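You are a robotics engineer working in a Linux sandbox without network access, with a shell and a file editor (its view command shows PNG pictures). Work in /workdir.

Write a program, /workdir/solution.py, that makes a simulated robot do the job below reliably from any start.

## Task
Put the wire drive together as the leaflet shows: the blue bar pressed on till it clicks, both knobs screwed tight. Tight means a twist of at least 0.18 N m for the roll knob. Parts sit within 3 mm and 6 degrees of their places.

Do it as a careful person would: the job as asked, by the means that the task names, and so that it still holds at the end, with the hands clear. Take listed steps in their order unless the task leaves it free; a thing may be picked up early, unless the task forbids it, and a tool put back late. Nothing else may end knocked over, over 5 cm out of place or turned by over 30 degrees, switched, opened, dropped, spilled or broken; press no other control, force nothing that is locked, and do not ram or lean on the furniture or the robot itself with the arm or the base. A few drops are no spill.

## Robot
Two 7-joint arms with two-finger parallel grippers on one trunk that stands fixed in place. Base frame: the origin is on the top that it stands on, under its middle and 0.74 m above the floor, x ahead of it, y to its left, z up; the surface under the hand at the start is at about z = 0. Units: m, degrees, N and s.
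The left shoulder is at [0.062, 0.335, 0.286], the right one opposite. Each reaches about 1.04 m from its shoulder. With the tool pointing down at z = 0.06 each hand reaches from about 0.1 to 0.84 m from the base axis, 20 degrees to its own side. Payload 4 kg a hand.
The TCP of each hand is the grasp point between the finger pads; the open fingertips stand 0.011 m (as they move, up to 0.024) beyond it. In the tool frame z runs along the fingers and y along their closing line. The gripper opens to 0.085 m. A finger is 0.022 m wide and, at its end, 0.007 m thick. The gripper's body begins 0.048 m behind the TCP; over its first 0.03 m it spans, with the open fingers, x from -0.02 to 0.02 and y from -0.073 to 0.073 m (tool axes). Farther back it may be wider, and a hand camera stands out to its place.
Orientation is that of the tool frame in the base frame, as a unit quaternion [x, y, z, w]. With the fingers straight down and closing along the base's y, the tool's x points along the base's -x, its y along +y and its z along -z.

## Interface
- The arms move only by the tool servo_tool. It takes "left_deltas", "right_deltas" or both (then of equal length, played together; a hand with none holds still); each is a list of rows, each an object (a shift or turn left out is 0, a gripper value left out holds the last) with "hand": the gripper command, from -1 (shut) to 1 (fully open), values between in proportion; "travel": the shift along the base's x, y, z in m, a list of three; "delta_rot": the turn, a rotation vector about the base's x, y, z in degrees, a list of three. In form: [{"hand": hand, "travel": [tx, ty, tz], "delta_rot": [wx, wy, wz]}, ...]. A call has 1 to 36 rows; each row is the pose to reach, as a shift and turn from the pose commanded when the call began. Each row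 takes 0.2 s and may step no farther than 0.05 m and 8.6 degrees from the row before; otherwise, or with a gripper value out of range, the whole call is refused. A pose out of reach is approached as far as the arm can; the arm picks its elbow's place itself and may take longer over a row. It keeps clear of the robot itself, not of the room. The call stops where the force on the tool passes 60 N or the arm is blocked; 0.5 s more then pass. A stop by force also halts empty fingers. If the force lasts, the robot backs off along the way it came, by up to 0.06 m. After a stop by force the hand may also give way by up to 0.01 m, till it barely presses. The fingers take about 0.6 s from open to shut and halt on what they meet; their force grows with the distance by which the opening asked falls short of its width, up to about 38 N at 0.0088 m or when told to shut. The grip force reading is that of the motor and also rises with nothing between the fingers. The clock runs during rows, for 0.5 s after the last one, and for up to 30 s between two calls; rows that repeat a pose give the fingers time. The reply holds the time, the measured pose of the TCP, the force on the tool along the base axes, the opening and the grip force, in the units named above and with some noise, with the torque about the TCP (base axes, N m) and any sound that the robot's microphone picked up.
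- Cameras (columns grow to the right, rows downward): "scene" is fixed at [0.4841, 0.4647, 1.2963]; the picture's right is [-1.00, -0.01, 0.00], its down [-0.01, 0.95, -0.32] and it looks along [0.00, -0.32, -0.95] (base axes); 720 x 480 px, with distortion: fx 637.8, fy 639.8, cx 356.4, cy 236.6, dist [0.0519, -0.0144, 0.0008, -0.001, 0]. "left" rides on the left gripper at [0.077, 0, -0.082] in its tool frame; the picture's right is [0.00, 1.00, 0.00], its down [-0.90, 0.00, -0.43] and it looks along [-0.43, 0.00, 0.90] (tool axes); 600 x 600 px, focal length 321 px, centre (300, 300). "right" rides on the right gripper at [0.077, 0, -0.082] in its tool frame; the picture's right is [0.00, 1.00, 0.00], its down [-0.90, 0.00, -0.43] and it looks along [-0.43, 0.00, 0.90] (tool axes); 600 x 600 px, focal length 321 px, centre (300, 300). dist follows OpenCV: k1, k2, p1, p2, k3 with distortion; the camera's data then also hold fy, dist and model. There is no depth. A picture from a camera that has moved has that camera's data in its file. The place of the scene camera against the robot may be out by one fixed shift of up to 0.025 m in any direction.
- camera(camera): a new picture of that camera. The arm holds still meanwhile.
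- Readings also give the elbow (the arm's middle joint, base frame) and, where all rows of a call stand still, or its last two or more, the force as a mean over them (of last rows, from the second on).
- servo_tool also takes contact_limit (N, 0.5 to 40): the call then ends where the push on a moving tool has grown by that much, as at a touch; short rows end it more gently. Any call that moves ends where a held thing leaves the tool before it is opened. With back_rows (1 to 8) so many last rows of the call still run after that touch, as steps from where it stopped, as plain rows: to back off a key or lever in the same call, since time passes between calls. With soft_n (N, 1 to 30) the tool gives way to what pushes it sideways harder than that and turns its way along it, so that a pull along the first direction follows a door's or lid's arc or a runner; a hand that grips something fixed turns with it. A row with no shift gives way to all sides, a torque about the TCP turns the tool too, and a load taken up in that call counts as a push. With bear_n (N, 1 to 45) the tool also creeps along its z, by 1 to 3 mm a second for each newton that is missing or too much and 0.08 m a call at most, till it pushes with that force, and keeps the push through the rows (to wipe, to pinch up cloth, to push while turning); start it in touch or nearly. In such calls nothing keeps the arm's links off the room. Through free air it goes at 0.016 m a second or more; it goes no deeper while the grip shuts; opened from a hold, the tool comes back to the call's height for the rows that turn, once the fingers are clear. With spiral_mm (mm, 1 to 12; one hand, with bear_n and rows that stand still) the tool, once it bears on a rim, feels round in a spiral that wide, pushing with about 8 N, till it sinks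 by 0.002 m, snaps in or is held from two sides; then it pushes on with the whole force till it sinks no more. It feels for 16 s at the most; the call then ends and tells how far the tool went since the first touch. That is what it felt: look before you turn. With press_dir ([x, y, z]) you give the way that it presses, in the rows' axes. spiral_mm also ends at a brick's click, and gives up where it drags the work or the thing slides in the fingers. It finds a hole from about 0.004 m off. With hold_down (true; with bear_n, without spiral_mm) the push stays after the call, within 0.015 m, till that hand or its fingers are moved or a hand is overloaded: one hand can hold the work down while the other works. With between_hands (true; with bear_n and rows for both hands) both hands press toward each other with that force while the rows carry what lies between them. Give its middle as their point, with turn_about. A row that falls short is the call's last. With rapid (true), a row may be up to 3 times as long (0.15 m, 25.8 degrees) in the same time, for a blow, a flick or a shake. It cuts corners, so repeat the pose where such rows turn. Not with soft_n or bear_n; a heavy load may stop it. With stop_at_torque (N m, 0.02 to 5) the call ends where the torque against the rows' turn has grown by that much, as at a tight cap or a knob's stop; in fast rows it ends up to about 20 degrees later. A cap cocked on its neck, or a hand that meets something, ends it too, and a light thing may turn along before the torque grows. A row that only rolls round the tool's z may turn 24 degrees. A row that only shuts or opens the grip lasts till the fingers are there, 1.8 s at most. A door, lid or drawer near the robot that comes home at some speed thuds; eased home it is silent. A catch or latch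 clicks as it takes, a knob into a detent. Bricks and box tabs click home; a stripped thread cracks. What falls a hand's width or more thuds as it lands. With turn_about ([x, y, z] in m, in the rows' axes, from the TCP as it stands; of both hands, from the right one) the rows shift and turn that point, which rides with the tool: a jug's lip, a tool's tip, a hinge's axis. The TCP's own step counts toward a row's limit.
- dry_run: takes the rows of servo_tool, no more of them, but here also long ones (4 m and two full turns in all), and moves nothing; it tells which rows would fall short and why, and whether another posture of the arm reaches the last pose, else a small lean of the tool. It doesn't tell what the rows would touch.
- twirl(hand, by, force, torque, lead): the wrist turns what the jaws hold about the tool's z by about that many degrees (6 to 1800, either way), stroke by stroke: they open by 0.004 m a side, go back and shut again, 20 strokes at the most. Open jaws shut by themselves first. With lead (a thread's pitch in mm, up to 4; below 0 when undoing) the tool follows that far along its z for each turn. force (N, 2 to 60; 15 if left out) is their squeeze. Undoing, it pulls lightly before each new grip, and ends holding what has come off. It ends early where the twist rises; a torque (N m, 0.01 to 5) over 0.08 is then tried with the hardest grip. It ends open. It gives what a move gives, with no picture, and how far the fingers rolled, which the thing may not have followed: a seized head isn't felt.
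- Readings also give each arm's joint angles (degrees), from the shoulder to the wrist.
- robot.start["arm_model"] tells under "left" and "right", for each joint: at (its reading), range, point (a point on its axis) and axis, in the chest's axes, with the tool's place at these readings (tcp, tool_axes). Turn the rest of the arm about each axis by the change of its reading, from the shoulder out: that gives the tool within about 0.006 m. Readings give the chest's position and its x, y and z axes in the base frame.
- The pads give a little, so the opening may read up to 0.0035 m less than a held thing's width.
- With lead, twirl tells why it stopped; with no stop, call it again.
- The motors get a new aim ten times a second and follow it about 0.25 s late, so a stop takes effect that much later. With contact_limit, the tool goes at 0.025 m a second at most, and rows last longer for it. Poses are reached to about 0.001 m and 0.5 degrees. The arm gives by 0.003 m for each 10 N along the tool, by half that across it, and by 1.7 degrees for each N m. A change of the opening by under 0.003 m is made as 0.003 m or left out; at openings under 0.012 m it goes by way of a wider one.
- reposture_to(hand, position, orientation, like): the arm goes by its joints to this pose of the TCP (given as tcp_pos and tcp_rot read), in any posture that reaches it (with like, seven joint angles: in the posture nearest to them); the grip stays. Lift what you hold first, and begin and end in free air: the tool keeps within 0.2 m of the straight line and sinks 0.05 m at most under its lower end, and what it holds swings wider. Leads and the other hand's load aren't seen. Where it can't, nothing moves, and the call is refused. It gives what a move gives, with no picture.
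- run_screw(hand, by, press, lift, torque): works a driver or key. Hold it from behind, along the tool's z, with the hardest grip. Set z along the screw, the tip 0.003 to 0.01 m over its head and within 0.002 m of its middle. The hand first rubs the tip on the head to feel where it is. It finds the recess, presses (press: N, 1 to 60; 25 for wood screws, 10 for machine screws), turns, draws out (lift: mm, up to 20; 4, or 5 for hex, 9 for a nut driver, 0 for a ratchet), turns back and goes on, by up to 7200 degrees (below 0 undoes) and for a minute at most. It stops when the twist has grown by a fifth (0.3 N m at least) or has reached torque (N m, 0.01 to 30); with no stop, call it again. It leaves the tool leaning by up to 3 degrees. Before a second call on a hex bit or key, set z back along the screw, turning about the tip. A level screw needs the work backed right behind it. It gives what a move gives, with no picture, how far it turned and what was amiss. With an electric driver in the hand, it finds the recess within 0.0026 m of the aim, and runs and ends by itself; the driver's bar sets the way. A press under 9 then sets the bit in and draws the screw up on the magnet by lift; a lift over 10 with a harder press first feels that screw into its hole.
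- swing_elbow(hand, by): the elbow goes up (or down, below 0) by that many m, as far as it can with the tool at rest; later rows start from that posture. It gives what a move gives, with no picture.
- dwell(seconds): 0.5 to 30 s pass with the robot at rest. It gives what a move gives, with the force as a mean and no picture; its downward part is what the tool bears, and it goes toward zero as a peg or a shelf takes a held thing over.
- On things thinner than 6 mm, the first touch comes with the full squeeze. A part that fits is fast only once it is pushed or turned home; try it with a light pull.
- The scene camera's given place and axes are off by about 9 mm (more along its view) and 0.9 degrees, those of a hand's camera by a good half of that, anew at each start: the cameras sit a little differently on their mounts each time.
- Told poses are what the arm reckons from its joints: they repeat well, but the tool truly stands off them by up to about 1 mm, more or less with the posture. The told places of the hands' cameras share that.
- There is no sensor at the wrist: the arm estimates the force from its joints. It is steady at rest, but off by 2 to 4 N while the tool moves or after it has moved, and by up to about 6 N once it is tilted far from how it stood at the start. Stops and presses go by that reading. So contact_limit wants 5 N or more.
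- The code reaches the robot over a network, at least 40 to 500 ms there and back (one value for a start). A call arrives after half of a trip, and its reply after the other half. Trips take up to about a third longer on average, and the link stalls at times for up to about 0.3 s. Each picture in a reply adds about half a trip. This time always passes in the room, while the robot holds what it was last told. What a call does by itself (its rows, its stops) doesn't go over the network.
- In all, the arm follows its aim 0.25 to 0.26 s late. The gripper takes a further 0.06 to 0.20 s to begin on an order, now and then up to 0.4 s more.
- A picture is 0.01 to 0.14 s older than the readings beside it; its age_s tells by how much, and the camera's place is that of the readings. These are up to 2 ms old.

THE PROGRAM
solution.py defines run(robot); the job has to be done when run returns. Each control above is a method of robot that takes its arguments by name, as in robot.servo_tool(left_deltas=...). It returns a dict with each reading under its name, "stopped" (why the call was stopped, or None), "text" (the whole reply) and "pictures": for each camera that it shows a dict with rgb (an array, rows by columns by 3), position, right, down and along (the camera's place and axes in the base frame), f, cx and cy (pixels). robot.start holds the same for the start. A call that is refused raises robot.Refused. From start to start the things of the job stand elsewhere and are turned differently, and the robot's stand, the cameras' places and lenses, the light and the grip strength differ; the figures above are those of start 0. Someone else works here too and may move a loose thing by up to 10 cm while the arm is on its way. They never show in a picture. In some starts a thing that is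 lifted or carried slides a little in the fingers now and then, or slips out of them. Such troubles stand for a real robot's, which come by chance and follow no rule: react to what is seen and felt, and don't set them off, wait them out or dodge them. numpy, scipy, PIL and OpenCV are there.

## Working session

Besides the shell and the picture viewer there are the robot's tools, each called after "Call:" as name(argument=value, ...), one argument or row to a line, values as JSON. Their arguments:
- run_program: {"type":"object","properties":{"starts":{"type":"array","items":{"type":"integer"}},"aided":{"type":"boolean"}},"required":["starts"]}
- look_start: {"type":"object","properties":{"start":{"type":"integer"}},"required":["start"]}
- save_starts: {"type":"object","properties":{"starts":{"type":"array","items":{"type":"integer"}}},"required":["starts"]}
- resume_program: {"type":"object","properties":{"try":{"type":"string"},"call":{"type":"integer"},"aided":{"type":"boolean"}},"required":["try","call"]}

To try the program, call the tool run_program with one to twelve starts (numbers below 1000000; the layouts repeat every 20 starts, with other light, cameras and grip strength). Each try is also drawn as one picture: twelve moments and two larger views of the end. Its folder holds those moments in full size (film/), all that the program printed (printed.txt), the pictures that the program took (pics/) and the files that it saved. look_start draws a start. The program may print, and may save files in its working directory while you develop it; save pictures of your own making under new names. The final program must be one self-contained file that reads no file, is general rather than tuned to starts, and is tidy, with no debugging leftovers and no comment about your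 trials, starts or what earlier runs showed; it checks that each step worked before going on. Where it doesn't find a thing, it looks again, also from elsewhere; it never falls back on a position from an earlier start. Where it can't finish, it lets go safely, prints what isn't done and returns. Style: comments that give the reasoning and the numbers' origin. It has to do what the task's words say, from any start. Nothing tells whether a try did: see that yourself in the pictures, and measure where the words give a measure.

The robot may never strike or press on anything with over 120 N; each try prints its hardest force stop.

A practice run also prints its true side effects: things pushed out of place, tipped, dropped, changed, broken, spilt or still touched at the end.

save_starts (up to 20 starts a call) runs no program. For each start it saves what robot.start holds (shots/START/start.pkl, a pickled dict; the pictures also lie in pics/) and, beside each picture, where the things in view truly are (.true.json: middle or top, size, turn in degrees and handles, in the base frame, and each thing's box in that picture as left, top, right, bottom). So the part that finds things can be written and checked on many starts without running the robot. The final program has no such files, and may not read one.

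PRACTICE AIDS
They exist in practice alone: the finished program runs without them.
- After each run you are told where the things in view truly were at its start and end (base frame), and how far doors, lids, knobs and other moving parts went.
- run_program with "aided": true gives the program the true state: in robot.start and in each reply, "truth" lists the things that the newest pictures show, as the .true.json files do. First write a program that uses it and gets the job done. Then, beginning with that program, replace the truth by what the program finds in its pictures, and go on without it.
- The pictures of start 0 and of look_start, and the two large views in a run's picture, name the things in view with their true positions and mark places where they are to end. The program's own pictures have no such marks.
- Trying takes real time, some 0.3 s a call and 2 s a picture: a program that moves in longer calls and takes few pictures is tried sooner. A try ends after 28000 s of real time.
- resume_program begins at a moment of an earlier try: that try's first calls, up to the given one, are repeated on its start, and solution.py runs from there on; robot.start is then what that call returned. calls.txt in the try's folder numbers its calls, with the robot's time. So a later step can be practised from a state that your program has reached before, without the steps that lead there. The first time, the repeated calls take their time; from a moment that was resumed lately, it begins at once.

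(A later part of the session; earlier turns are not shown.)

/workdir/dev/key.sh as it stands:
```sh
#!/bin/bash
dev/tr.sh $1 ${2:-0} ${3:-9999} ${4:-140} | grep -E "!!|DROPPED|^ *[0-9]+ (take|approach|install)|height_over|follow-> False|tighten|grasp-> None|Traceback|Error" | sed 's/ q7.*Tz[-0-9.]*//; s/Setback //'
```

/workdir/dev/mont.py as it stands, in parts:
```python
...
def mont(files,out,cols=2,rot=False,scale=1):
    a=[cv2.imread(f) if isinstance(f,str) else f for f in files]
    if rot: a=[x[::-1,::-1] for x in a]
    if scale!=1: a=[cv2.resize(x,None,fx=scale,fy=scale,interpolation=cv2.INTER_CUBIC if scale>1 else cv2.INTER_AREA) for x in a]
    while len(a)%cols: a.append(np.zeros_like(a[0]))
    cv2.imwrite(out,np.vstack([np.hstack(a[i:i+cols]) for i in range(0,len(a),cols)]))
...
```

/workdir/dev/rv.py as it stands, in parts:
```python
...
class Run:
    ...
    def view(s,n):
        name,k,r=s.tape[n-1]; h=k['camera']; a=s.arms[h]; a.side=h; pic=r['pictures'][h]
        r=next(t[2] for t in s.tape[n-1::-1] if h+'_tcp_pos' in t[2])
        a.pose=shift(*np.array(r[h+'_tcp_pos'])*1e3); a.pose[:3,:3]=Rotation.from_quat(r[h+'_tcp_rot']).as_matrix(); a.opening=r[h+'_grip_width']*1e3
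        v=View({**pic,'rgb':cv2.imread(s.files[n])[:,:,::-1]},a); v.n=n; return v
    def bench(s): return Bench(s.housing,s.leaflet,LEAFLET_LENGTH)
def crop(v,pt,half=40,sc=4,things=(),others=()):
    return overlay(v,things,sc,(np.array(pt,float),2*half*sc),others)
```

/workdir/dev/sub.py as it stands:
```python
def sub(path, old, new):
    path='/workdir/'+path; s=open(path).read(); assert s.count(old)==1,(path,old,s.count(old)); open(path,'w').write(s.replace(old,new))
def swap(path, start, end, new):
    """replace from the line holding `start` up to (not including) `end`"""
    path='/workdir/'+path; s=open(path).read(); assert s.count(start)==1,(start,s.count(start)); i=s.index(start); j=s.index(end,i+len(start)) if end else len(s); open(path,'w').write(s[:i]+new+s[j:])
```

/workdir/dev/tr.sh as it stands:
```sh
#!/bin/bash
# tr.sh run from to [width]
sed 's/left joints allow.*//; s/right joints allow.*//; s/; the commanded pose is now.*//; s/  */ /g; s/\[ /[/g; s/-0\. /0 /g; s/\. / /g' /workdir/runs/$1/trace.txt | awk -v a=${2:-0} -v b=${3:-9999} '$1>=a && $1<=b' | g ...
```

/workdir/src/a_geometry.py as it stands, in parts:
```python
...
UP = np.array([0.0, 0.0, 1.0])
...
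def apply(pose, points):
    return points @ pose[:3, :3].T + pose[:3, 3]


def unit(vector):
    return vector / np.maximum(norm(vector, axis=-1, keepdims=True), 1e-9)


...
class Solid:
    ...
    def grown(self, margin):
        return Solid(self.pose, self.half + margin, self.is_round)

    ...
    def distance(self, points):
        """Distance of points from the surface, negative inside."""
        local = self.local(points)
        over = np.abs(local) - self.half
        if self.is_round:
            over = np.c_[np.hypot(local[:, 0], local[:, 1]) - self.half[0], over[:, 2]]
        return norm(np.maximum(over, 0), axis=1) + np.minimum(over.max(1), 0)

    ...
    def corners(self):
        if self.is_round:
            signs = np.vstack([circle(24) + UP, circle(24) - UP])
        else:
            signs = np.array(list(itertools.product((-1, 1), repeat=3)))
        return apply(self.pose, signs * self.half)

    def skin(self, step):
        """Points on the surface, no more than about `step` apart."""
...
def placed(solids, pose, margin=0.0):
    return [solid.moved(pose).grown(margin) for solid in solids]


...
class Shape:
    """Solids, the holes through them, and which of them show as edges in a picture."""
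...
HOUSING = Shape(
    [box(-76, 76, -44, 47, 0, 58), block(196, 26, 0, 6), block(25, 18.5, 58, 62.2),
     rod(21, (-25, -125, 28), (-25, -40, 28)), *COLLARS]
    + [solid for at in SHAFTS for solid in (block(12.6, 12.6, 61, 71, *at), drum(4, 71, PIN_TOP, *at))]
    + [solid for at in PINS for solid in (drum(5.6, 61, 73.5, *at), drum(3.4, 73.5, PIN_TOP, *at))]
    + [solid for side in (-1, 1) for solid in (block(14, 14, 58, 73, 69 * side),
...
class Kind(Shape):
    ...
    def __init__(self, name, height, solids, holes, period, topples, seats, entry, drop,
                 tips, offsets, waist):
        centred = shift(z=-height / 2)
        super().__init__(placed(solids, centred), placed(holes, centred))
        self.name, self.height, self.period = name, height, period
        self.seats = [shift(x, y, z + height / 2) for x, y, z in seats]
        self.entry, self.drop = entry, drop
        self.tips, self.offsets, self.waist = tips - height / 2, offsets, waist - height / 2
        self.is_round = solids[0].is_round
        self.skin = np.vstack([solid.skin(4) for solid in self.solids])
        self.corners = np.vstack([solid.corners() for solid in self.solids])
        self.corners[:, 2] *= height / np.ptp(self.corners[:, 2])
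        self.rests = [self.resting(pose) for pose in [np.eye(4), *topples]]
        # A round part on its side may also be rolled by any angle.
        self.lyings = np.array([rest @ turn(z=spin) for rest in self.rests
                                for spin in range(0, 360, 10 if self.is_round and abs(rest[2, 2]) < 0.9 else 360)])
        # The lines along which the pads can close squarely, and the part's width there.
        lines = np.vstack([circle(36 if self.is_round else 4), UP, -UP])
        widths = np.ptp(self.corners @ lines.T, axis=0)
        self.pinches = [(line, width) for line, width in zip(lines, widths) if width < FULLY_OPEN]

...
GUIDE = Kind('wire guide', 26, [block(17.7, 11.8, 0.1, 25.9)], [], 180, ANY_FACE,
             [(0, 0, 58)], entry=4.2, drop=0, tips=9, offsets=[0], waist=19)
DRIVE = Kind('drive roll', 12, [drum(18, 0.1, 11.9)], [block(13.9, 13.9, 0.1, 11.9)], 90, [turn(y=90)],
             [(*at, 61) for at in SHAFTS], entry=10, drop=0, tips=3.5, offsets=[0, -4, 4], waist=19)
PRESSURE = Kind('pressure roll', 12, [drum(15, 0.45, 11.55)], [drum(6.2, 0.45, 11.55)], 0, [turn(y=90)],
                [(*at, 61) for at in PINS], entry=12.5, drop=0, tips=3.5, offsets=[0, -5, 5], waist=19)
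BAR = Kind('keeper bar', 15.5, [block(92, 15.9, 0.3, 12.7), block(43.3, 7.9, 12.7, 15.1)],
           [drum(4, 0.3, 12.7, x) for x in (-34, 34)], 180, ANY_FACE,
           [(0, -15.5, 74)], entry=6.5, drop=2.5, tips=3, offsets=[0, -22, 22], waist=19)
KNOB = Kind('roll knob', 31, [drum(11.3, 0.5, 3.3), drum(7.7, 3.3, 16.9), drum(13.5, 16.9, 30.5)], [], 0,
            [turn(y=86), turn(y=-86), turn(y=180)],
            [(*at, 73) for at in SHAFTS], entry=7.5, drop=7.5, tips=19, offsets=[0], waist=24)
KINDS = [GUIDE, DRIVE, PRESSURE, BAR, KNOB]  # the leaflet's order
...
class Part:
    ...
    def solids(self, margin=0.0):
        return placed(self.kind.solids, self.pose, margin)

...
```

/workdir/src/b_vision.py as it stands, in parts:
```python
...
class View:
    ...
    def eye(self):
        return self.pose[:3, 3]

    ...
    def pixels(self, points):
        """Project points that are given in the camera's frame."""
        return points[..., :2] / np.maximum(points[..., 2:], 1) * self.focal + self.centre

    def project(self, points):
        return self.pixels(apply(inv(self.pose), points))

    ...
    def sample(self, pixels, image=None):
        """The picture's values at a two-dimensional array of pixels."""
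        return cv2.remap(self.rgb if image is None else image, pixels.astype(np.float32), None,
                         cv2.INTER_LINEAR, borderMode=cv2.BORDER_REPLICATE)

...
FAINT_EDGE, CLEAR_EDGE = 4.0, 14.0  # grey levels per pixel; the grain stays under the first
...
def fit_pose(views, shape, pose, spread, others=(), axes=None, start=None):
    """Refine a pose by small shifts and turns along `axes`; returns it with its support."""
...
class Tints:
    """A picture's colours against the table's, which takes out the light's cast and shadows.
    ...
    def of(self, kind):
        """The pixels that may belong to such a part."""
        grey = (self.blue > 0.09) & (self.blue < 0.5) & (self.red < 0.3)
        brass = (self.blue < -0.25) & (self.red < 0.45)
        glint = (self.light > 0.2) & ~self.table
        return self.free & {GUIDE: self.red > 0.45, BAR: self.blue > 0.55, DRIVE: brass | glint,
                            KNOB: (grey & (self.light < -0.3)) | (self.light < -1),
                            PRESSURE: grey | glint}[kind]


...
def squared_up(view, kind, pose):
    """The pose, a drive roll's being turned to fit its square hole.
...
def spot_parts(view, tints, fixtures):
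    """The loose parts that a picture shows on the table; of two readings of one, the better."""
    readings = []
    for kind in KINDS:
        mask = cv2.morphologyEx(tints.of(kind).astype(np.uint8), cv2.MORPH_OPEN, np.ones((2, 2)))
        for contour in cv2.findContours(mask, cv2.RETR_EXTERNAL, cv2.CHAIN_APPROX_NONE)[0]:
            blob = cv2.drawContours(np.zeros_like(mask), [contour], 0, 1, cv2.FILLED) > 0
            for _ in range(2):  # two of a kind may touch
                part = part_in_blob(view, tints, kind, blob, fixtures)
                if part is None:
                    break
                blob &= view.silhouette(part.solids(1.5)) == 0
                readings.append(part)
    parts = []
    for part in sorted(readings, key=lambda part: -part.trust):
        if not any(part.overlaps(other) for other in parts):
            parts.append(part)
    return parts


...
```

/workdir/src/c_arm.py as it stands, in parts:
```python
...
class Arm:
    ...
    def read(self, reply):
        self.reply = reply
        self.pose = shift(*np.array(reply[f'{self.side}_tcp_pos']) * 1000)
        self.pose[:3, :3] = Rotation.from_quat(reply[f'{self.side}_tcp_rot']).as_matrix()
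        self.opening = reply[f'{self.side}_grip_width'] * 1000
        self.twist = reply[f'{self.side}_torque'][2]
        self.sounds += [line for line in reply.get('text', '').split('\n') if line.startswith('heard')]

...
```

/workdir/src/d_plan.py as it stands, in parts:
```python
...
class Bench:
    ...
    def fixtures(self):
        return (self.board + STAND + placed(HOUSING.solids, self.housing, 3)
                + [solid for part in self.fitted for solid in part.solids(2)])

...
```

```bash
cd /workdir && dev/key.sh 020_start110 170 999 150 | cut -c1-170; dev/tr.sh 020_start110 0 999 200 | grep -B6 "arm was stopped" | sed 's/ F\[.*Tz[-0-9.]*//'
```

```text
172 take <roll knob P[450.9 -25.3 15.5 0 0 0 ] d1.3> G(T[450.9 -25.3 43 0 0 180 ] w27 direct) 
178 DROPPED T[614.1 69.3 135.2 0.1 0.1 71 ]
192 !! landed on the table
195 height_over-> None  
195 approach <roll knob P[562.1 178.1 13.4 94.3 -42.9 101.1] d0.9> 
199 take <roll knob P[565.2 177.6 13.4 95.1 -42 102 ] d1.2> G(T[568.9 180.9 27 0 0 -137.7] w31 stage) 
208 approach <roll knob P[452.5 -26.5 13.4 61.3 -69.4 65.7] d1.2> 
212 take <roll knob P[453 -26.1 13.4 60.5 -69.8 64.9] d0.9> G(T[450 -46.8 29 34.6 -5 -98.2] w27 stage) 
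219 follow-> False t375 T[436.1 -29.3 39 17.2 -48.3 20.1] stopped in row 18 (left hand): the force on the tool cha
222 approach <roll knob P[450 -25 15.5 0 0 -160 ] d0.0> 
225 take <roll knob P[448.2 -25.8 15.5 0 0 0 ] d1.4> G(T[448.2 -25.8 43 0 0 50 ] w27 direct) 
231 DROPPED T[612.6 68.6 135.2 0.3 0.1 81.2]
246 !! landed on the table
249 height_over-> None  
249 approach <roll knob P[581.8 208.9 13.4 67 -65.9 71.8] d0.8> 
253 take <roll knob P[584.8 208.6 13.4 66.8 -66 71.6] d0.9> G(T[584.9 200.1 27 0 0 90.7] w27 stage) 
262 approach <roll knob P[449.7 -26.1 13.4 57.4 -71.5 61.6] d1.0> 
265 take <roll knob P[450.1 -26.3 13.4 58.2 -71.1 62.5] d0.9> G(T[446 -46.8 29 34.3 -6.9 -101.3] w27 stage) 
271 follow-> False t477 T[422.4 -10.7 40.6 -50 -9.1 -80 ] stopped in row 17 (left hand): the force on the tool chan
274 approach <roll knob P[730.9 -19.1 15.5 0 0 -0.1] d0.7> 
277 take <roll knob P[730.6 -22.3 15.5 0 0 -0.1] d1.3> G(T[730.1 -19 36.6 -14.8 -2.6 -80.1] w27 stage) 
286 approach <roll knob P[424 -21.1 15.5 0 0 0 ] d1.1> 
289 take <roll knob P[425.3 -23.1 15.5 0 0 0 ] d1.3> G(T[425.3 -23.1 43 0 0 -140 ] w27 direct) 
295 DROPPED T[602 81.9 133.4 0.1 0.2 108 ]
310 !! landed on the table
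313 height_over-> None  
313 approach <roll knob P[566.5 101.7 15.5 0 0 0 ] d0.2> 
316 !! the roll knob is not where it was
320 approach <roll knob P[352.6 -77.2 15.5 0 0 -2.9] d0.8> 
324 take <roll knob P[351.4 -75.8 15.5 0 0 0 ] d1.3> G(T[351.4 -75.8 43 0 0 -150 ] w27 direct) 
330 DROPPED T[612.8 69.7 135.9 -0.3 0.3 -148.8]
345 !! landed on the table
348 height_over-> None  
348 approach <roll knob P[553.9 100.6 15.5 0 0 0 ] d0.2> 
354 follow-> False t670 T[611.1 183.4 71.4 -45.1 0.7 -90.4] 
354 !! the arm was stopped on its way
358 approach <roll knob P[613.7 114.6 13.4 -66.5 66.2 71.3] d0.7> 
361 !! the roll knob is not where it was
365 approach <roll knob P[614.6 163.5 13.4 7.8 -85.7 8.3] d0.9> 
380 take <roll knob P[614.5 163.4 13.4 9.4 -85.6 10.1] d1.0> G(T[615.6 158.5 27 0 0 102.5] w31 stage) 
389 approach <roll knob P[614.6 113.6 13.4 -68.4 65 73.4] d0.8> 
396 !! the roll knob is not where it was
400 approach <roll knob P[614.6 113.9 13.4 -66.7 66.1 71.5] d0.7> 
405 take <roll knob P[613.4 113.2 13.4 -67.3 65.7 72.2] d0.6> G(T[612.9 130.9 27.7 -45 -1.1 -88.6] w27 stage) 
411 follow-> False t778 T[365.1 -84.6 36.4 26 -31.6 -139.8] stopped in row 16 (left hand): the force on the too
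414 approach <roll knob P[449.6 -23 13.4 13.6 -85.2 14.6] d1.0> 
417 take <roll knob P[448.7 -24.8 13.4 12.3 -85.4 13.2] d1.3> G(T[431.8 -29.8 27.7 12.7 -43.2 16.5] w27 stage) 
423 follow-> False t809 T[412.8 -30.4 36.2 15.1 -38.4 -161.1] stopped in row 17 (left hand): the force on the t
426 approach <roll knob P[422.4 -26.4 15.5 0 0 0 ] d1.4> 
429 take <roll knob P[423.1 -25.9 15.5 0 0 0 ] d1.3> G(T[423.1 -25.9 43 0 0 -160 ] w27 direct) 
435 DROPPED T[613.5 69.1 135.7 0.4 0.1 170.8]
450 !! Unfinished collected
350 follow-> True t664 T[554.2 100.9 105.6 0.1 -0.4 -119.7] q7 -78 w85.1 
351 update-> [<roll knob P[613.7 114.6 13.4 -66.5 66.2 71.3] d0.7>] 
351 -> [<roll knob P[613.7 114.6 13.4 -66.5 66.2 71.3] d0.7>] 
351 resting_place-> T[443.4 -36.4 34.1 35.5 -20.5 -120 ]  
351 grasp-> G(T[613.6 132.3 27.7 -45 -0.2 -89.7] w27 stage)  
354 follow-> False t670 T[611.1 183.4 71.4 -45.1 0.7 -90.4] q7 -53 w36.8 
354 !! Setback the arm was stopped on its way
```

```bash
cd /workdir && ls runs/020_start116/film | tail -4; python3 -c "
import cv2,glob
f=sorted(glob.glob('runs/020_start116/film/*'))
print(f[-3:]); im=cv2.imread('runs/020_start116/film.png'); print(im.shape)
h=im.shape[0]; cv2.imwrite('pics/t.png',im[int(h*.55):])"
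```

```text
08_245s.png
09_297s.png
10_386s.png
11_448s.png
['runs/020_start116/film/09_297s.png', 'runs/020_start116/film/10_386s.png', 'runs/020_start116/film/11_448s.png']
(1000, 1280, 3)
```

View /workdir/pics/t.png

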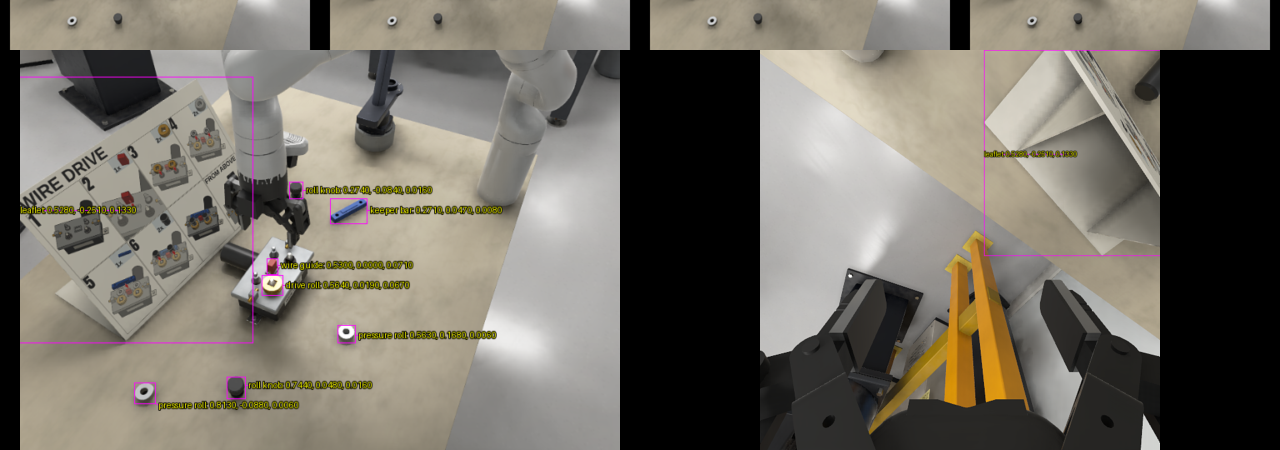

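```bash
cd /workdir && cat > dev/t_r.py <<'EOF'
exec(open('/workdir/dev/rv.py').read())
for a in sys.argv[1:]:
    d,ns=a.split(':'); r=Run(d)
    for n in map(int,ns.split(',')):
        name,k,rep=r.tape[n-1]; s=r.side
        print(d,n,name,{x:y for x,y in k.items() if 'deltas' not in x},len(k.get(s+'_deltas',[])),np.array(k[s+'_deltas'][-1].get('travel',0))*1000 if s+'_deltas' in k else '')
        print('   ',[l[:260] for l in rep['text'].split('\n') if not l.startswith(('right' if s=='left' else 'left','chest','time')) and not l.startswith((s+'_tcp_rot',s+'_torque',s+'_gr'))])
EOF
python3 dev/t_r.py 020_start115:273,280,316 020_start110:353,354
```

```text
020_start115 273 servo_tool {'contact_limit': 10} 18 [  4.1 -49.4 -49.4]
    ['left_tcp_pos: [0.3794, -0.1062, 0.0305]', 'left_wrist_force: [-1.1, 0.6, 5.3]', 'left_mean force: [-1.18, 0.62, 5.67]', 'left_joint angles: [50.9, 50.5, 19.1, 123.3, -123.7, 51.4, -20.4]', 'left_elbow: [0.27, 0.0799, 0.552]', "left joints allow a turn about the tool's z of: [250.0, -230.0]"]
020_start115 280 servo_tool {} 8 [-30.1 -39.2  49.6]
    ['left_tcp_pos: [0.3072, -0.1519, 0.0981]', 'left_wrist_force: [-1.3, 0.0, -0.1]', 'left_joint angles: [98.1, 73.1, 54.6, 52.0, -11.9, 92.3, -109.8]', 'left_elbow: [0.011, -0.071, 0.4028]', 'left hand out of reach, approached as far as the arm can: row 5 (row 5: the arm would meet the other arm; short by 0.003 m and 0.0 degrees)', "left joints allow a turn about the tool's z of: [0.0, -40.0]"]
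020_start115 316 servo_tool {} 8 [-42.8 -24.9  49.4]
    ['left_tcp_pos: [0.2957, -0.1322, 0.097]', 'left_wrist_force: [0.9, -0.6, -0.6]', 'left_joint angles: [92.0, 54.8, 12.7, 78.6, 32.5, 70.5, 49.5]', 'left_elbow: [0.053, -0.0149, 0.527]', 'left hand out of reach, approached as far as the arm can: row 5 (row 5: the arm would meet the other arm; short by 0.007 m and 0.0 degrees)', "left joints allow a turn about the tool's z of: [140.0, -10.0]"]
020_start110 353 dry_run {} 2 [ 56.9  83.  -33.9]
    ['every row is in reach']
020_start110 354 servo_tool {} 10 [ 56.9  83.  -33.9]
    ['left_tcp_pos: [0.6111, 0.1834, 0.0714]', 'left_wrist_force: [-0.2, 0.7, 0.6]', 'left_mean force: [0.12, 0.64, 0.64]', 'left_joint angles: [-13.1, 56.5, -9.8, 81.8, -44.2, 58.6, -53.3]', 'left_elbow: [0.3998, 0.4141, 0.5191]', "left joints allow a turn about the tool's z of: [300.0, -130.0]"]
```

```bash
cd /workdir && cat > /tmp/e.py <<'EOF'
exec(open('/workdir/dev/sub.py').read())
sub('src/b_vision.py','''        return self.free & {GUIDE: self.red > 0.45, BAR: self.blue > 0.55, DRIVE: brass | glint,
                            KNOB: (grey & (self.light < -0.3)) | (self.light < -1),
                            PRESSURE: grey | glint}[kind]''','''        return {GUIDE: self.red > 0.45, BAR: self.blue > 0.55, DRIVE: brass | glint,
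                KNOB: (grey & (self.light < -0.3)) | (self.light < -1), PRESSURE: grey | glint}[kind]''')
sub('src/b_vision.py','''cv2.morphologyEx(tints.of(kind).astype(np.uint8),''','''cv2.morphologyEx((tints.of(kind) & tints.free).astype(np.uint8),''')
open('/workdir/src/b_vision.py','a').write('''

class Clues:
    """What one picture says about very many poses of a part at once."""

    def __init__(self, view, kind, fixtures):
        self.view = view
        self.tint = cv2.GaussianBlur(Tints(view, fixtures).of(kind).astype(np.float32), (0, 0), 2)
        soft = cv2.GaussianBlur(view.rgb, (0, 0), 1.0)
        slopes = (cv2.Sobel(soft, -1, 1, 0) + 1j * cv2.Sobel(soft, -1, 0, 1)) / 8
        # Squaring doubles the angle, so that it does not matter which side is the lighter.
        squares = (slopes ** 2).sum(2)
        squares /= np.abs(squares) + FAINT_EDGE ** 2
        self.edges = np.dstack([squares.real, squares.imag]).astype(np.float32)
        rims = np.hstack([[apply(solid.pose, solid.rims()[0]), *solid.rims()[1:]] for solid in kind.solids])
        self.rims = rims[:, ::len(rims[0]) // 48].astype(np.float32)
        self.core = kind.core.astype(np.float32)

    def tinted(self, in_camera):
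        return self.view.sample(self.view.pixels(in_camera), self.tint)

    def scores(self, poses, blur):
        """How well each pose's rims run along edges, and its core has the part's colour."""
        poses = (inv(self.view.pose) @ poses).astype(np.float32)
        axes, origins = poses[:, :3, :3].transpose(0, 2, 1), poses[:, None, :3, 3]
        points, along, first, second = self.rims
        eyes = -origins @ poses[:, :3, :3]
        shown = (((eyes - points) * first).sum(2) > 0) | (((eyes - points) * second).sum(2) > 0)
        points, along = points @ axes + origins, along @ axes
        dx, dy = np.moveaxis(along[..., :2] - points[..., :2] * along[..., 2:] / points[..., 2:], 2, 0)
        edges = self.view.sample(self.view.pixels(points), cv2.GaussianBlur(self.edges, (0, 0), blur))
        agreement = (edges[..., 0] * (dy * dy - dx * dx) - edges[..., 1] * 2 * dx * dy) / (dx * dx + dy * dy + 1e-3)
        return (agreement * shown).mean(1) + 0.3 * self.tinted(self.core @ axes + origins).mean(1)


def stray_part(views, kind, housing, known, fixtures):
    """A part that lies anyhow on or against the housing, or None.

    Random poses that touch the known solids are scored, and the best are varied ever less.
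    """
    random = np.random.default_rng(0)
    clues = [Clues(view, kind, fixtures) for view in views]
    low, cell = np.array([-150, -170, -10]), 2
    grid = np.moveaxis(np.mgrid[low[0]:150:cell, low[1]:110:cell, low[2]:140:cell], 0, -1)
    spots = apply(housing, grid.reshape(-1, 3))
    room = functools.reduce(np.minimum, (solid.distance(spots) for solid in known), spots[:, 2])
    ...
''')
EOF
echo skip; grep -n "def skin" -A10 src/a_geometry.py | head -3; python3 -c "
import scipy,numpy,cv2; print(scipy.__version__,numpy.__version__,cv2.__version__)"
```

```text
skip
128:    def skin(self, step):
129-        """Points on the surface, no more than about `step` apart."""
130-        ticks = [np.linspace(-1, 1, int(np.ceil(2 * half / step)) + 1) for half in self.half]
1.16.1 2.3.5 4.12.0
```

```bash
cd /workdir && cat > /tmp/e.py <<'EOF'
exec(open('/workdir/dev/sub.py').read())
sub('src/b_vision.py','''        return self.free & {GUIDE: self.red > 0.45, BAR: self.blue > 0.55, DRIVE: brass | glint,
                            KNOB: (grey & (self.light < -0.3)) | (self.light < -1),
                            PRESSURE: grey | glint}[kind]''','''        return {GUIDE: self.red > 0.45, BAR: self.blue > 0.55, DRIVE: brass | glint,
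                KNOB: (grey & (self.light < -0.3)) | (self.light < -1), PRESSURE: grey | glint}[kind]''')
sub('src/b_vision.py','''cv2.morphologyEx(tints.of(kind).astype(np.uint8),''','''cv2.morphologyEx((tints.of(kind) & tints.free).astype(np.uint8),''')
sub('src/a_geometry.py','''        self.corners = np.vstack([solid.corners()''','''        # Points 3.5 mm under the surface, which surely show the part's colour and lie in nothing else.
        core = np.vstack([solid.grown(-3.5).skin(12) for solid in self.solids if solid.half.min() > 3.5])
        self.core = core[np.min([np.ones(len(core))] + [hole.distance(core) for hole in self.holes], 0) > 0]
        self.corners = np.vstack([solid.corners()''')
open('/workdir/src/b_vision.py','a').write('''

class Clues:
    """What one picture says about very many poses of a part at once."""

    def __init__(self, view, kind, fixtures):
        self.view, self.core = view, kind.core.astype(np.float32)
        self.tint = cv2.GaussianBlur(Tints(view, fixtures).of(kind).astype(np.float32), (0, 0), 2)
        soft = cv2.GaussianBlur(view.rgb, (0, 0), 1.0)
        # Squaring doubles a slope's angle, so that it does not matter which side is the lighter.
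        squares = (((cv2.Sobel(soft, -1, 1, 0) + 1j * cv2.Sobel(soft, -1, 0, 1)) / 8) ** 2).sum(2)
        squares /= np.abs(squares) + FAINT_EDGE ** 2
        self.edges = np.dstack([squares.real, squares.imag]).astype(np.float32)
        rims = np.hstack([[apply(solid.pose, solid.rims()[0]), *solid.rims()[1:]] for solid in kind.solids])
        self.rims = rims[:, ::len(rims[0]) // 48].astype(np.float32)

    def scores(self, poses, blur):
        """How well each pose's rims run along edges, and its core has the part's colour."""
        view, poses = self.view, (inv(self.view.pose) @ poses).astype(np.float32)
        axes, origins = poses[:, :3, :3].transpose(0, 2, 1), poses[:, None, :3, 3]
        points, along, first, second = self.rims
        sights = -origins @ poses[:, :3, :3] - points
        shown = ((sights * first).sum(2) > 0) | ((sights * second).sum(2) > 0)
        points, along = points @ axes + origins, along @ axes
        dx, dy = np.moveaxis(along[..., :2] - points[..., :2] * along[..., 2:] / points[..., 2:], 2, 0)
        edges = view.sample(view.pixels(points), cv2.GaussianBlur(self.edges, (0, 0), blur))
        agreement = (edges[..., 0] * (dy * dy - dx * dx) - edges[..., 1] * 2 * dx * dy) / (dx * dx + dy * dy + 1e-3)
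        tinted = view.sample(view.pixels(self.core @ axes + origins), self.tint)
        return (agreement * shown).mean(1) + 0.3 * tinted.mean(1)


def stray_part(views, kind, housing, known, fixtures):
    """A part that lies anyhow on or against the housing, or None.

    Random poses close to the known solids are scored, and the best of them are varied ever less.
    """
    random, clues = np.random.default_rng(0), [Clues(view, kind, fixtures) for view in views]
    cell, low, high = 3, np.array([-150, -170, -6]), np.array([150, 110, 140])
    grid = np.moveaxis(np.mgrid[tuple(slice(*ends, cell) for ends in zip(low, high))], 0, -1)
    spots = apply(housing, grid.reshape(-1, 3))
    room = functools.reduce(np.minimum, (solid.distance(spots) for solid in known))
    is_free = ((room > 0) & (spots[:, 2] > 0)).reshape(grid.shape[:3])

    def best_of(poses, blur, count):
        cores = np.einsum('nij,pj->npi', (inv(housing) @ poses)[:, :3], np.c_[kind.core, np.ones(len(kind.core))])
        cells = np.clip(np.round((cores - low) / cell).astype(int), 0, np.subtract(is_free.shape, 1))
        poses = poses[is_free[tuple(cells.T)].all(0)]
        scores = np.concatenate([sum(clue.scores(some, blur) for clue in clues)
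                                 for some in np.array_split(poses, len(poses) // 5000 + 1)])
        order = np.argsort(-scores)[:count]
        return poses[order], scores[order]

    def varied(poses, shifts, turns):
        poses = poses.copy()
        poses[:, :3, :3] = turns.as_matrix() @ poses[:, :3, :3]
        poses[:, :3, 3] += shifts
        return poses

    radius = norm(kind.corners, axis=1).max()
    spots = spots[(room < min(radius, 25)) & (spots[:, 2] > 4)]
    tinted = np.mean([clue.view.sample(clue.view.project(spots).reshape(-1, 1, 2)[:30000], clue.tint) for clue in clues], 0)
    ...
''')
EOF
python3 - <<'EOF'
s=open('/tmp/e.py').read()
i=s.index("    spots = spots[(room < min")
s=s[:i]+'''    spots = spots[(room < min(radius, 25)) & (spots[:, 2] > 4)]
    tinted = sum(clue.view.sample(clue.view.project(np.resize(spots, (len(spots) // 100 + 1, 100, 3))), clue.tint)
                 for clue in clues).ravel()[:len(spots)]
    spots, count = spots[tinted > 0.45 * len(clues)], 200000
    if not len(spots):
        return None
    poses = varied(np.tile(np.eye(4), (count, 1, 1)), random.choice(spots, count), Rotation.random(count, random))
    poses, scores = best_of(poses, 3.0, 1000)
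    for spread in np.geomspace(3, 0.5, 8):
        parents = np.repeat(poses, 10, axis=0)
        shifts, turns = random.normal(0, spread, (2, len(parents), 3))
        children = varied(parents, shifts, Rotation.from_rotvec(turns / radius))
        poses, scores = best_of(np.vstack([poses, children]), max(spread, 1), 1000)
    pose, borne_out = fit_pose(views, kind, squared_up(views[0], kind, poses[0]), (2, 2, 2, 6, 6, 6), known)
    part = Part(kind, pose)
    part.dbg = (len(spots), scores[0] / len(views), borne_out)
    return part
\'\'\')
'''
exec(s)
EOF
cat > dev/t_h.py <<'EOF'
exec(open('/workdir/dev/rv.py').read())
np.set_printoptions(precision=2)
T=[]; out=sys.argv[1]
for a in sys.argv[2:]:
    d,ci=a.split(':'); r=Run('020_start'+d); c=[l for l in r.trace if 'COLLECT' in l][int(ci)]; n=int(c[:4]); w=c.split('COLLECT ')[1].split()
    kind=next(k for k in KINDS if k.name==' '.join(w[:2])); done=8-int(w[2]); b=r.bench()
    b.fitted=[Part(k,b.housing@s) for k in KINDS for s in k.seats][:done]
    V=[r.view(k) for k in r.files if k>n][:4]; t0=time.time()
    known=placed(HOUSING.solids,b.housing)+[s for p in b.fitted for s in p.solids()]
    p=stray_part(V,kind,b.housing,known,b.fixtures())
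    print(a,kind.name,p and (p.pose[:3,3].round(1),p.pose[:3,2],np.array(p.dbg)),f'{time.time()-t0:.0f}s',flush=True)
    if p: T+= [crop(v,p.pose[:3,3],50,2,[(kind,p.pose)],known) for v in V[:2]]
mont(T,out,8)
EOF
(python3 dev/t_h.py pics/t1.png 106:0 108:0 109:-1 110:-1 111:0 113:0 &  python3 dev/t_h.py pics/t2.png 117:0 116:-1 109:0 110:0 110:2 110:3 114:-1 115:0; wait); python3 -c "
import cv2,numpy as np
cv2.imwrite('pics/t.png',np.vstack([cv2.imread('pics/t1.png'),cv2.imread('pics/t2.png')]))"
```

```text
117:0 pressure roll (array([550.8, -81.4,  62.4]), array([ 1.  , -0.01, -0.06]), array([49805.  ,     0.59,     0.33])) 11s
106:0 pressure roll (array([494. ,   3.9,  81. ]), array([-0.11, -0.49,  0.87]), array([51277.  ,     0.76,     0.91])) 11s
116:-1 drive roll (array([565.4,  19. ,  74.8]), array([ 0.14, -0.11,  0.98]), array([13695.  ,     0.62,     0.42])) 8s
108:0 drive roll (array([490.8,  33.3,  75.3]), array([ 0.24, -0.75, -0.62]), array([13890.  ,     0.84,     0.95])) 9s
109:0 drive roll (array([591. ,  74. ,   6.4]), array([-0.06,  0.05,  1.  ]), array([13953.  ,     0.59,     0.87])) 9s
109:-1 drive roll (array([565.2,  36.2,  75.1]), array([-0.01, -0.74, -0.67]), array([15268.  ,     0.82,     0.84])) 9s
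110:-1 roll knob (array([583.4,  96.5,  72.8]), array([-0.  ,  0.02,  1.  ]), array([9364.  ,    0.66,    0.8 ])) 12s
110:0 roll knob (array([549.7, -16.5,  69.7]), array([ 1.  ,  0.02, -0.05]), array([7619.  ,    0.52,    0.2 ])) 11s
111:0 wire guide (array([540.2,  31.2,  63.1]), array([ 0.41,  0.91, -0.02]), array([1011.  ,    0.91,    0.96])) 8s
110:2 roll knob (array([585.6,  94.8,  72.9]), array([-0.  ,  0.01,  1.  ]), array([9657.  ,    0.65,    0.84])) 9s
113:0 roll knob (array([619.5,  33.6,  87.7]), array([0.  , 0.01, 1.  ]), array([9506.  ,    0.63,    0.84])) 10s
110:3 roll knob (array([575. ,  93.9,  72.8]), array([-0.01,  0.01,  1.  ]), array([10347.  ,     0.62,     0.78])) 9s
114:-1 roll knob (array([514.2, -87.9,  54.4]), array([ 0.99, -0.01,  0.15]), array([7261.  ,    0.49,    0.26])) 7s
115:0 keeper bar (array([414.7, -66.4,  15.2]), array([ 0.83, -0.38, -0.4 ]), array([252.  ,   0.61,   0.48])) 9s
```

View /workdir/pics/t.png

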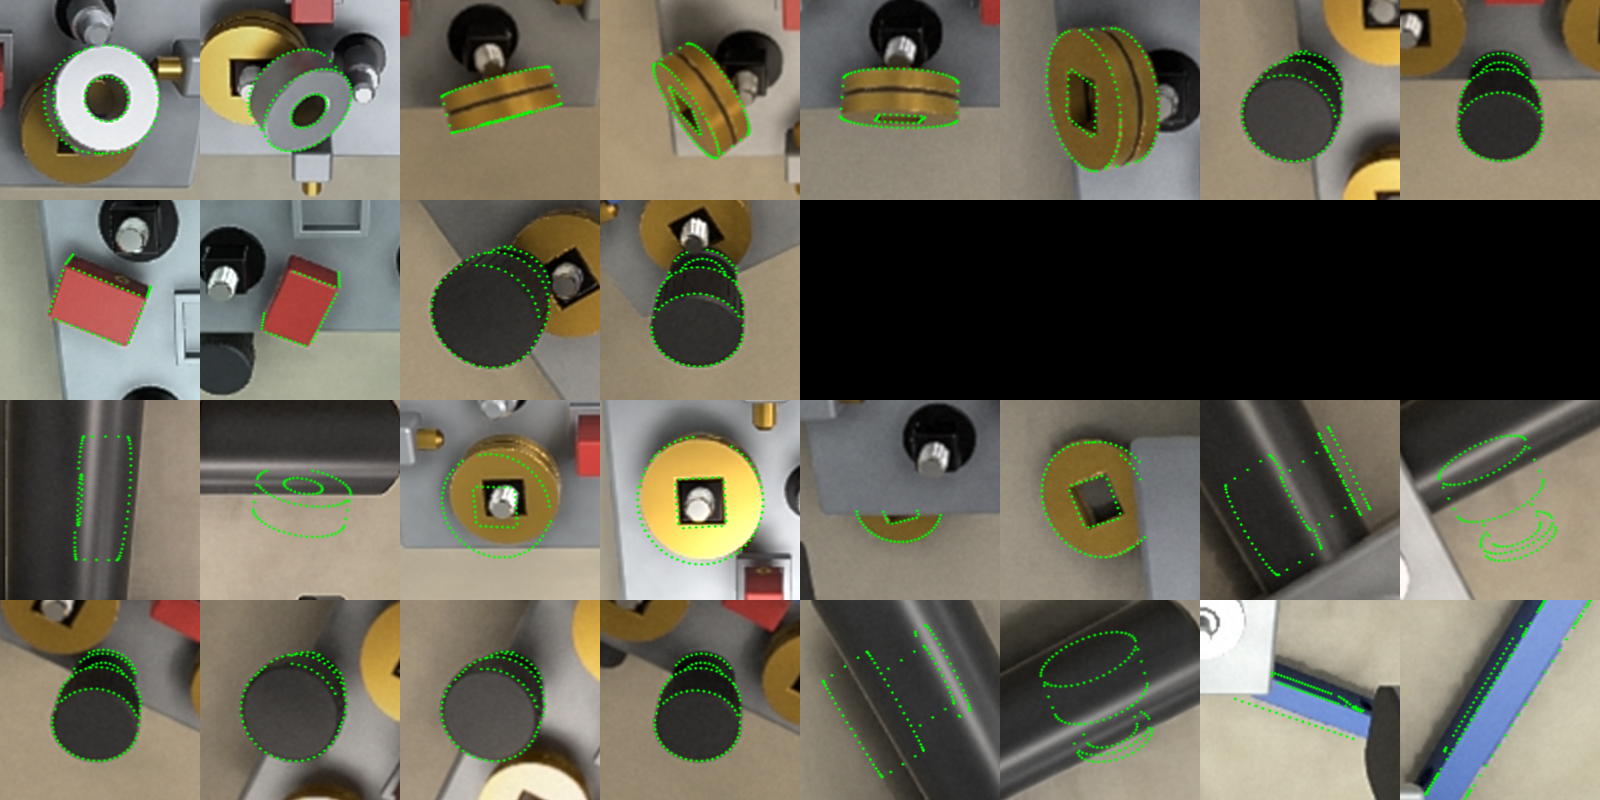

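```bash
cd /workdir && cat > dev/t_b.py <<'EOF'
exec(open('/workdir/dev/rv.py').read())
# oblique views of the housing with a candidate model drawn in
S=Shape(eval(sys.argv[1])); T=[]; C=[]
for d in ['019_start5','019_start3','020_start110','020_start115','020_start109','019_start1']:
    r=Run(d)
    for n in r.files:
        t=r.tape[n-1][2]['pictures'][r.tape[n-1][1]['camera']]; eye=np.array(t['position'])*1e3; c=apply(r.housing,25*UP)
        el=unit(eye-c)[2]
        if n>r.close[-1] and el<0.65 and norm(eye-c)<330:
            v=r.view(n); u=v.project(c[None])[0]
            if 80<u[0]<520 and 80<u[1]<330: l=apply(inv(r.housing),eye); C.append((int(np.degrees(np.arctan2(l[1],l[0]))%360//45),el,r,n))
seen=set()
for sec,el,r,n in sorted(C,key=lambda c:c[1]):
    if sec in seen: continue
    seen.add(sec); v=r.view(n); v.rgb=np.clip((v.rgb/255)**.6*255,0,255); T.append(crop(v,apply(r.housing,25*UP),130,2,[(S,r.housing)]))
mont(T[:6],'pics/t.png',3)
EOF
python3 dev/t_b.py "[box(-76,76,-44,47,50,58),box(-62,62,-40,35,0,50),block(196,26,0,6)]"
```

```text
(no output)
```

View /workdir/pics/t.png

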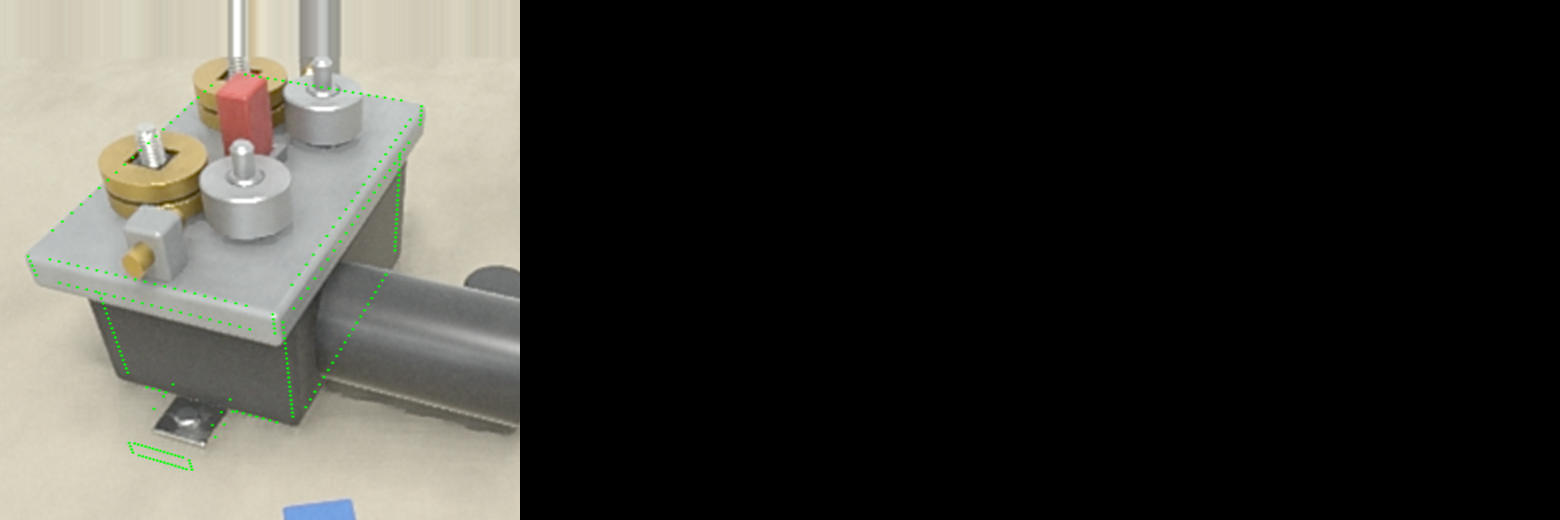

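```bash
cd /workdir && sed -i 's/el<0.65 and norm(eye-c)<330/el<0.8 and norm(eye-c)<380/; s/80<u\[0\]<520 and 80<u\[1\]<330/60<u[0]<540 and 60<u[1]<380/; s/25\*UP),130,2/25*UP),115,2/' dev/t_b.py && python3 dev/t_b.py "[box(-76,76,-44,47,48,58),box(-63,63,-42,41,0,48),block(170,22,0,5),rod(21, (-25, -125, 28), (-25, -40, 28))]"
```

```text
(no output)
```

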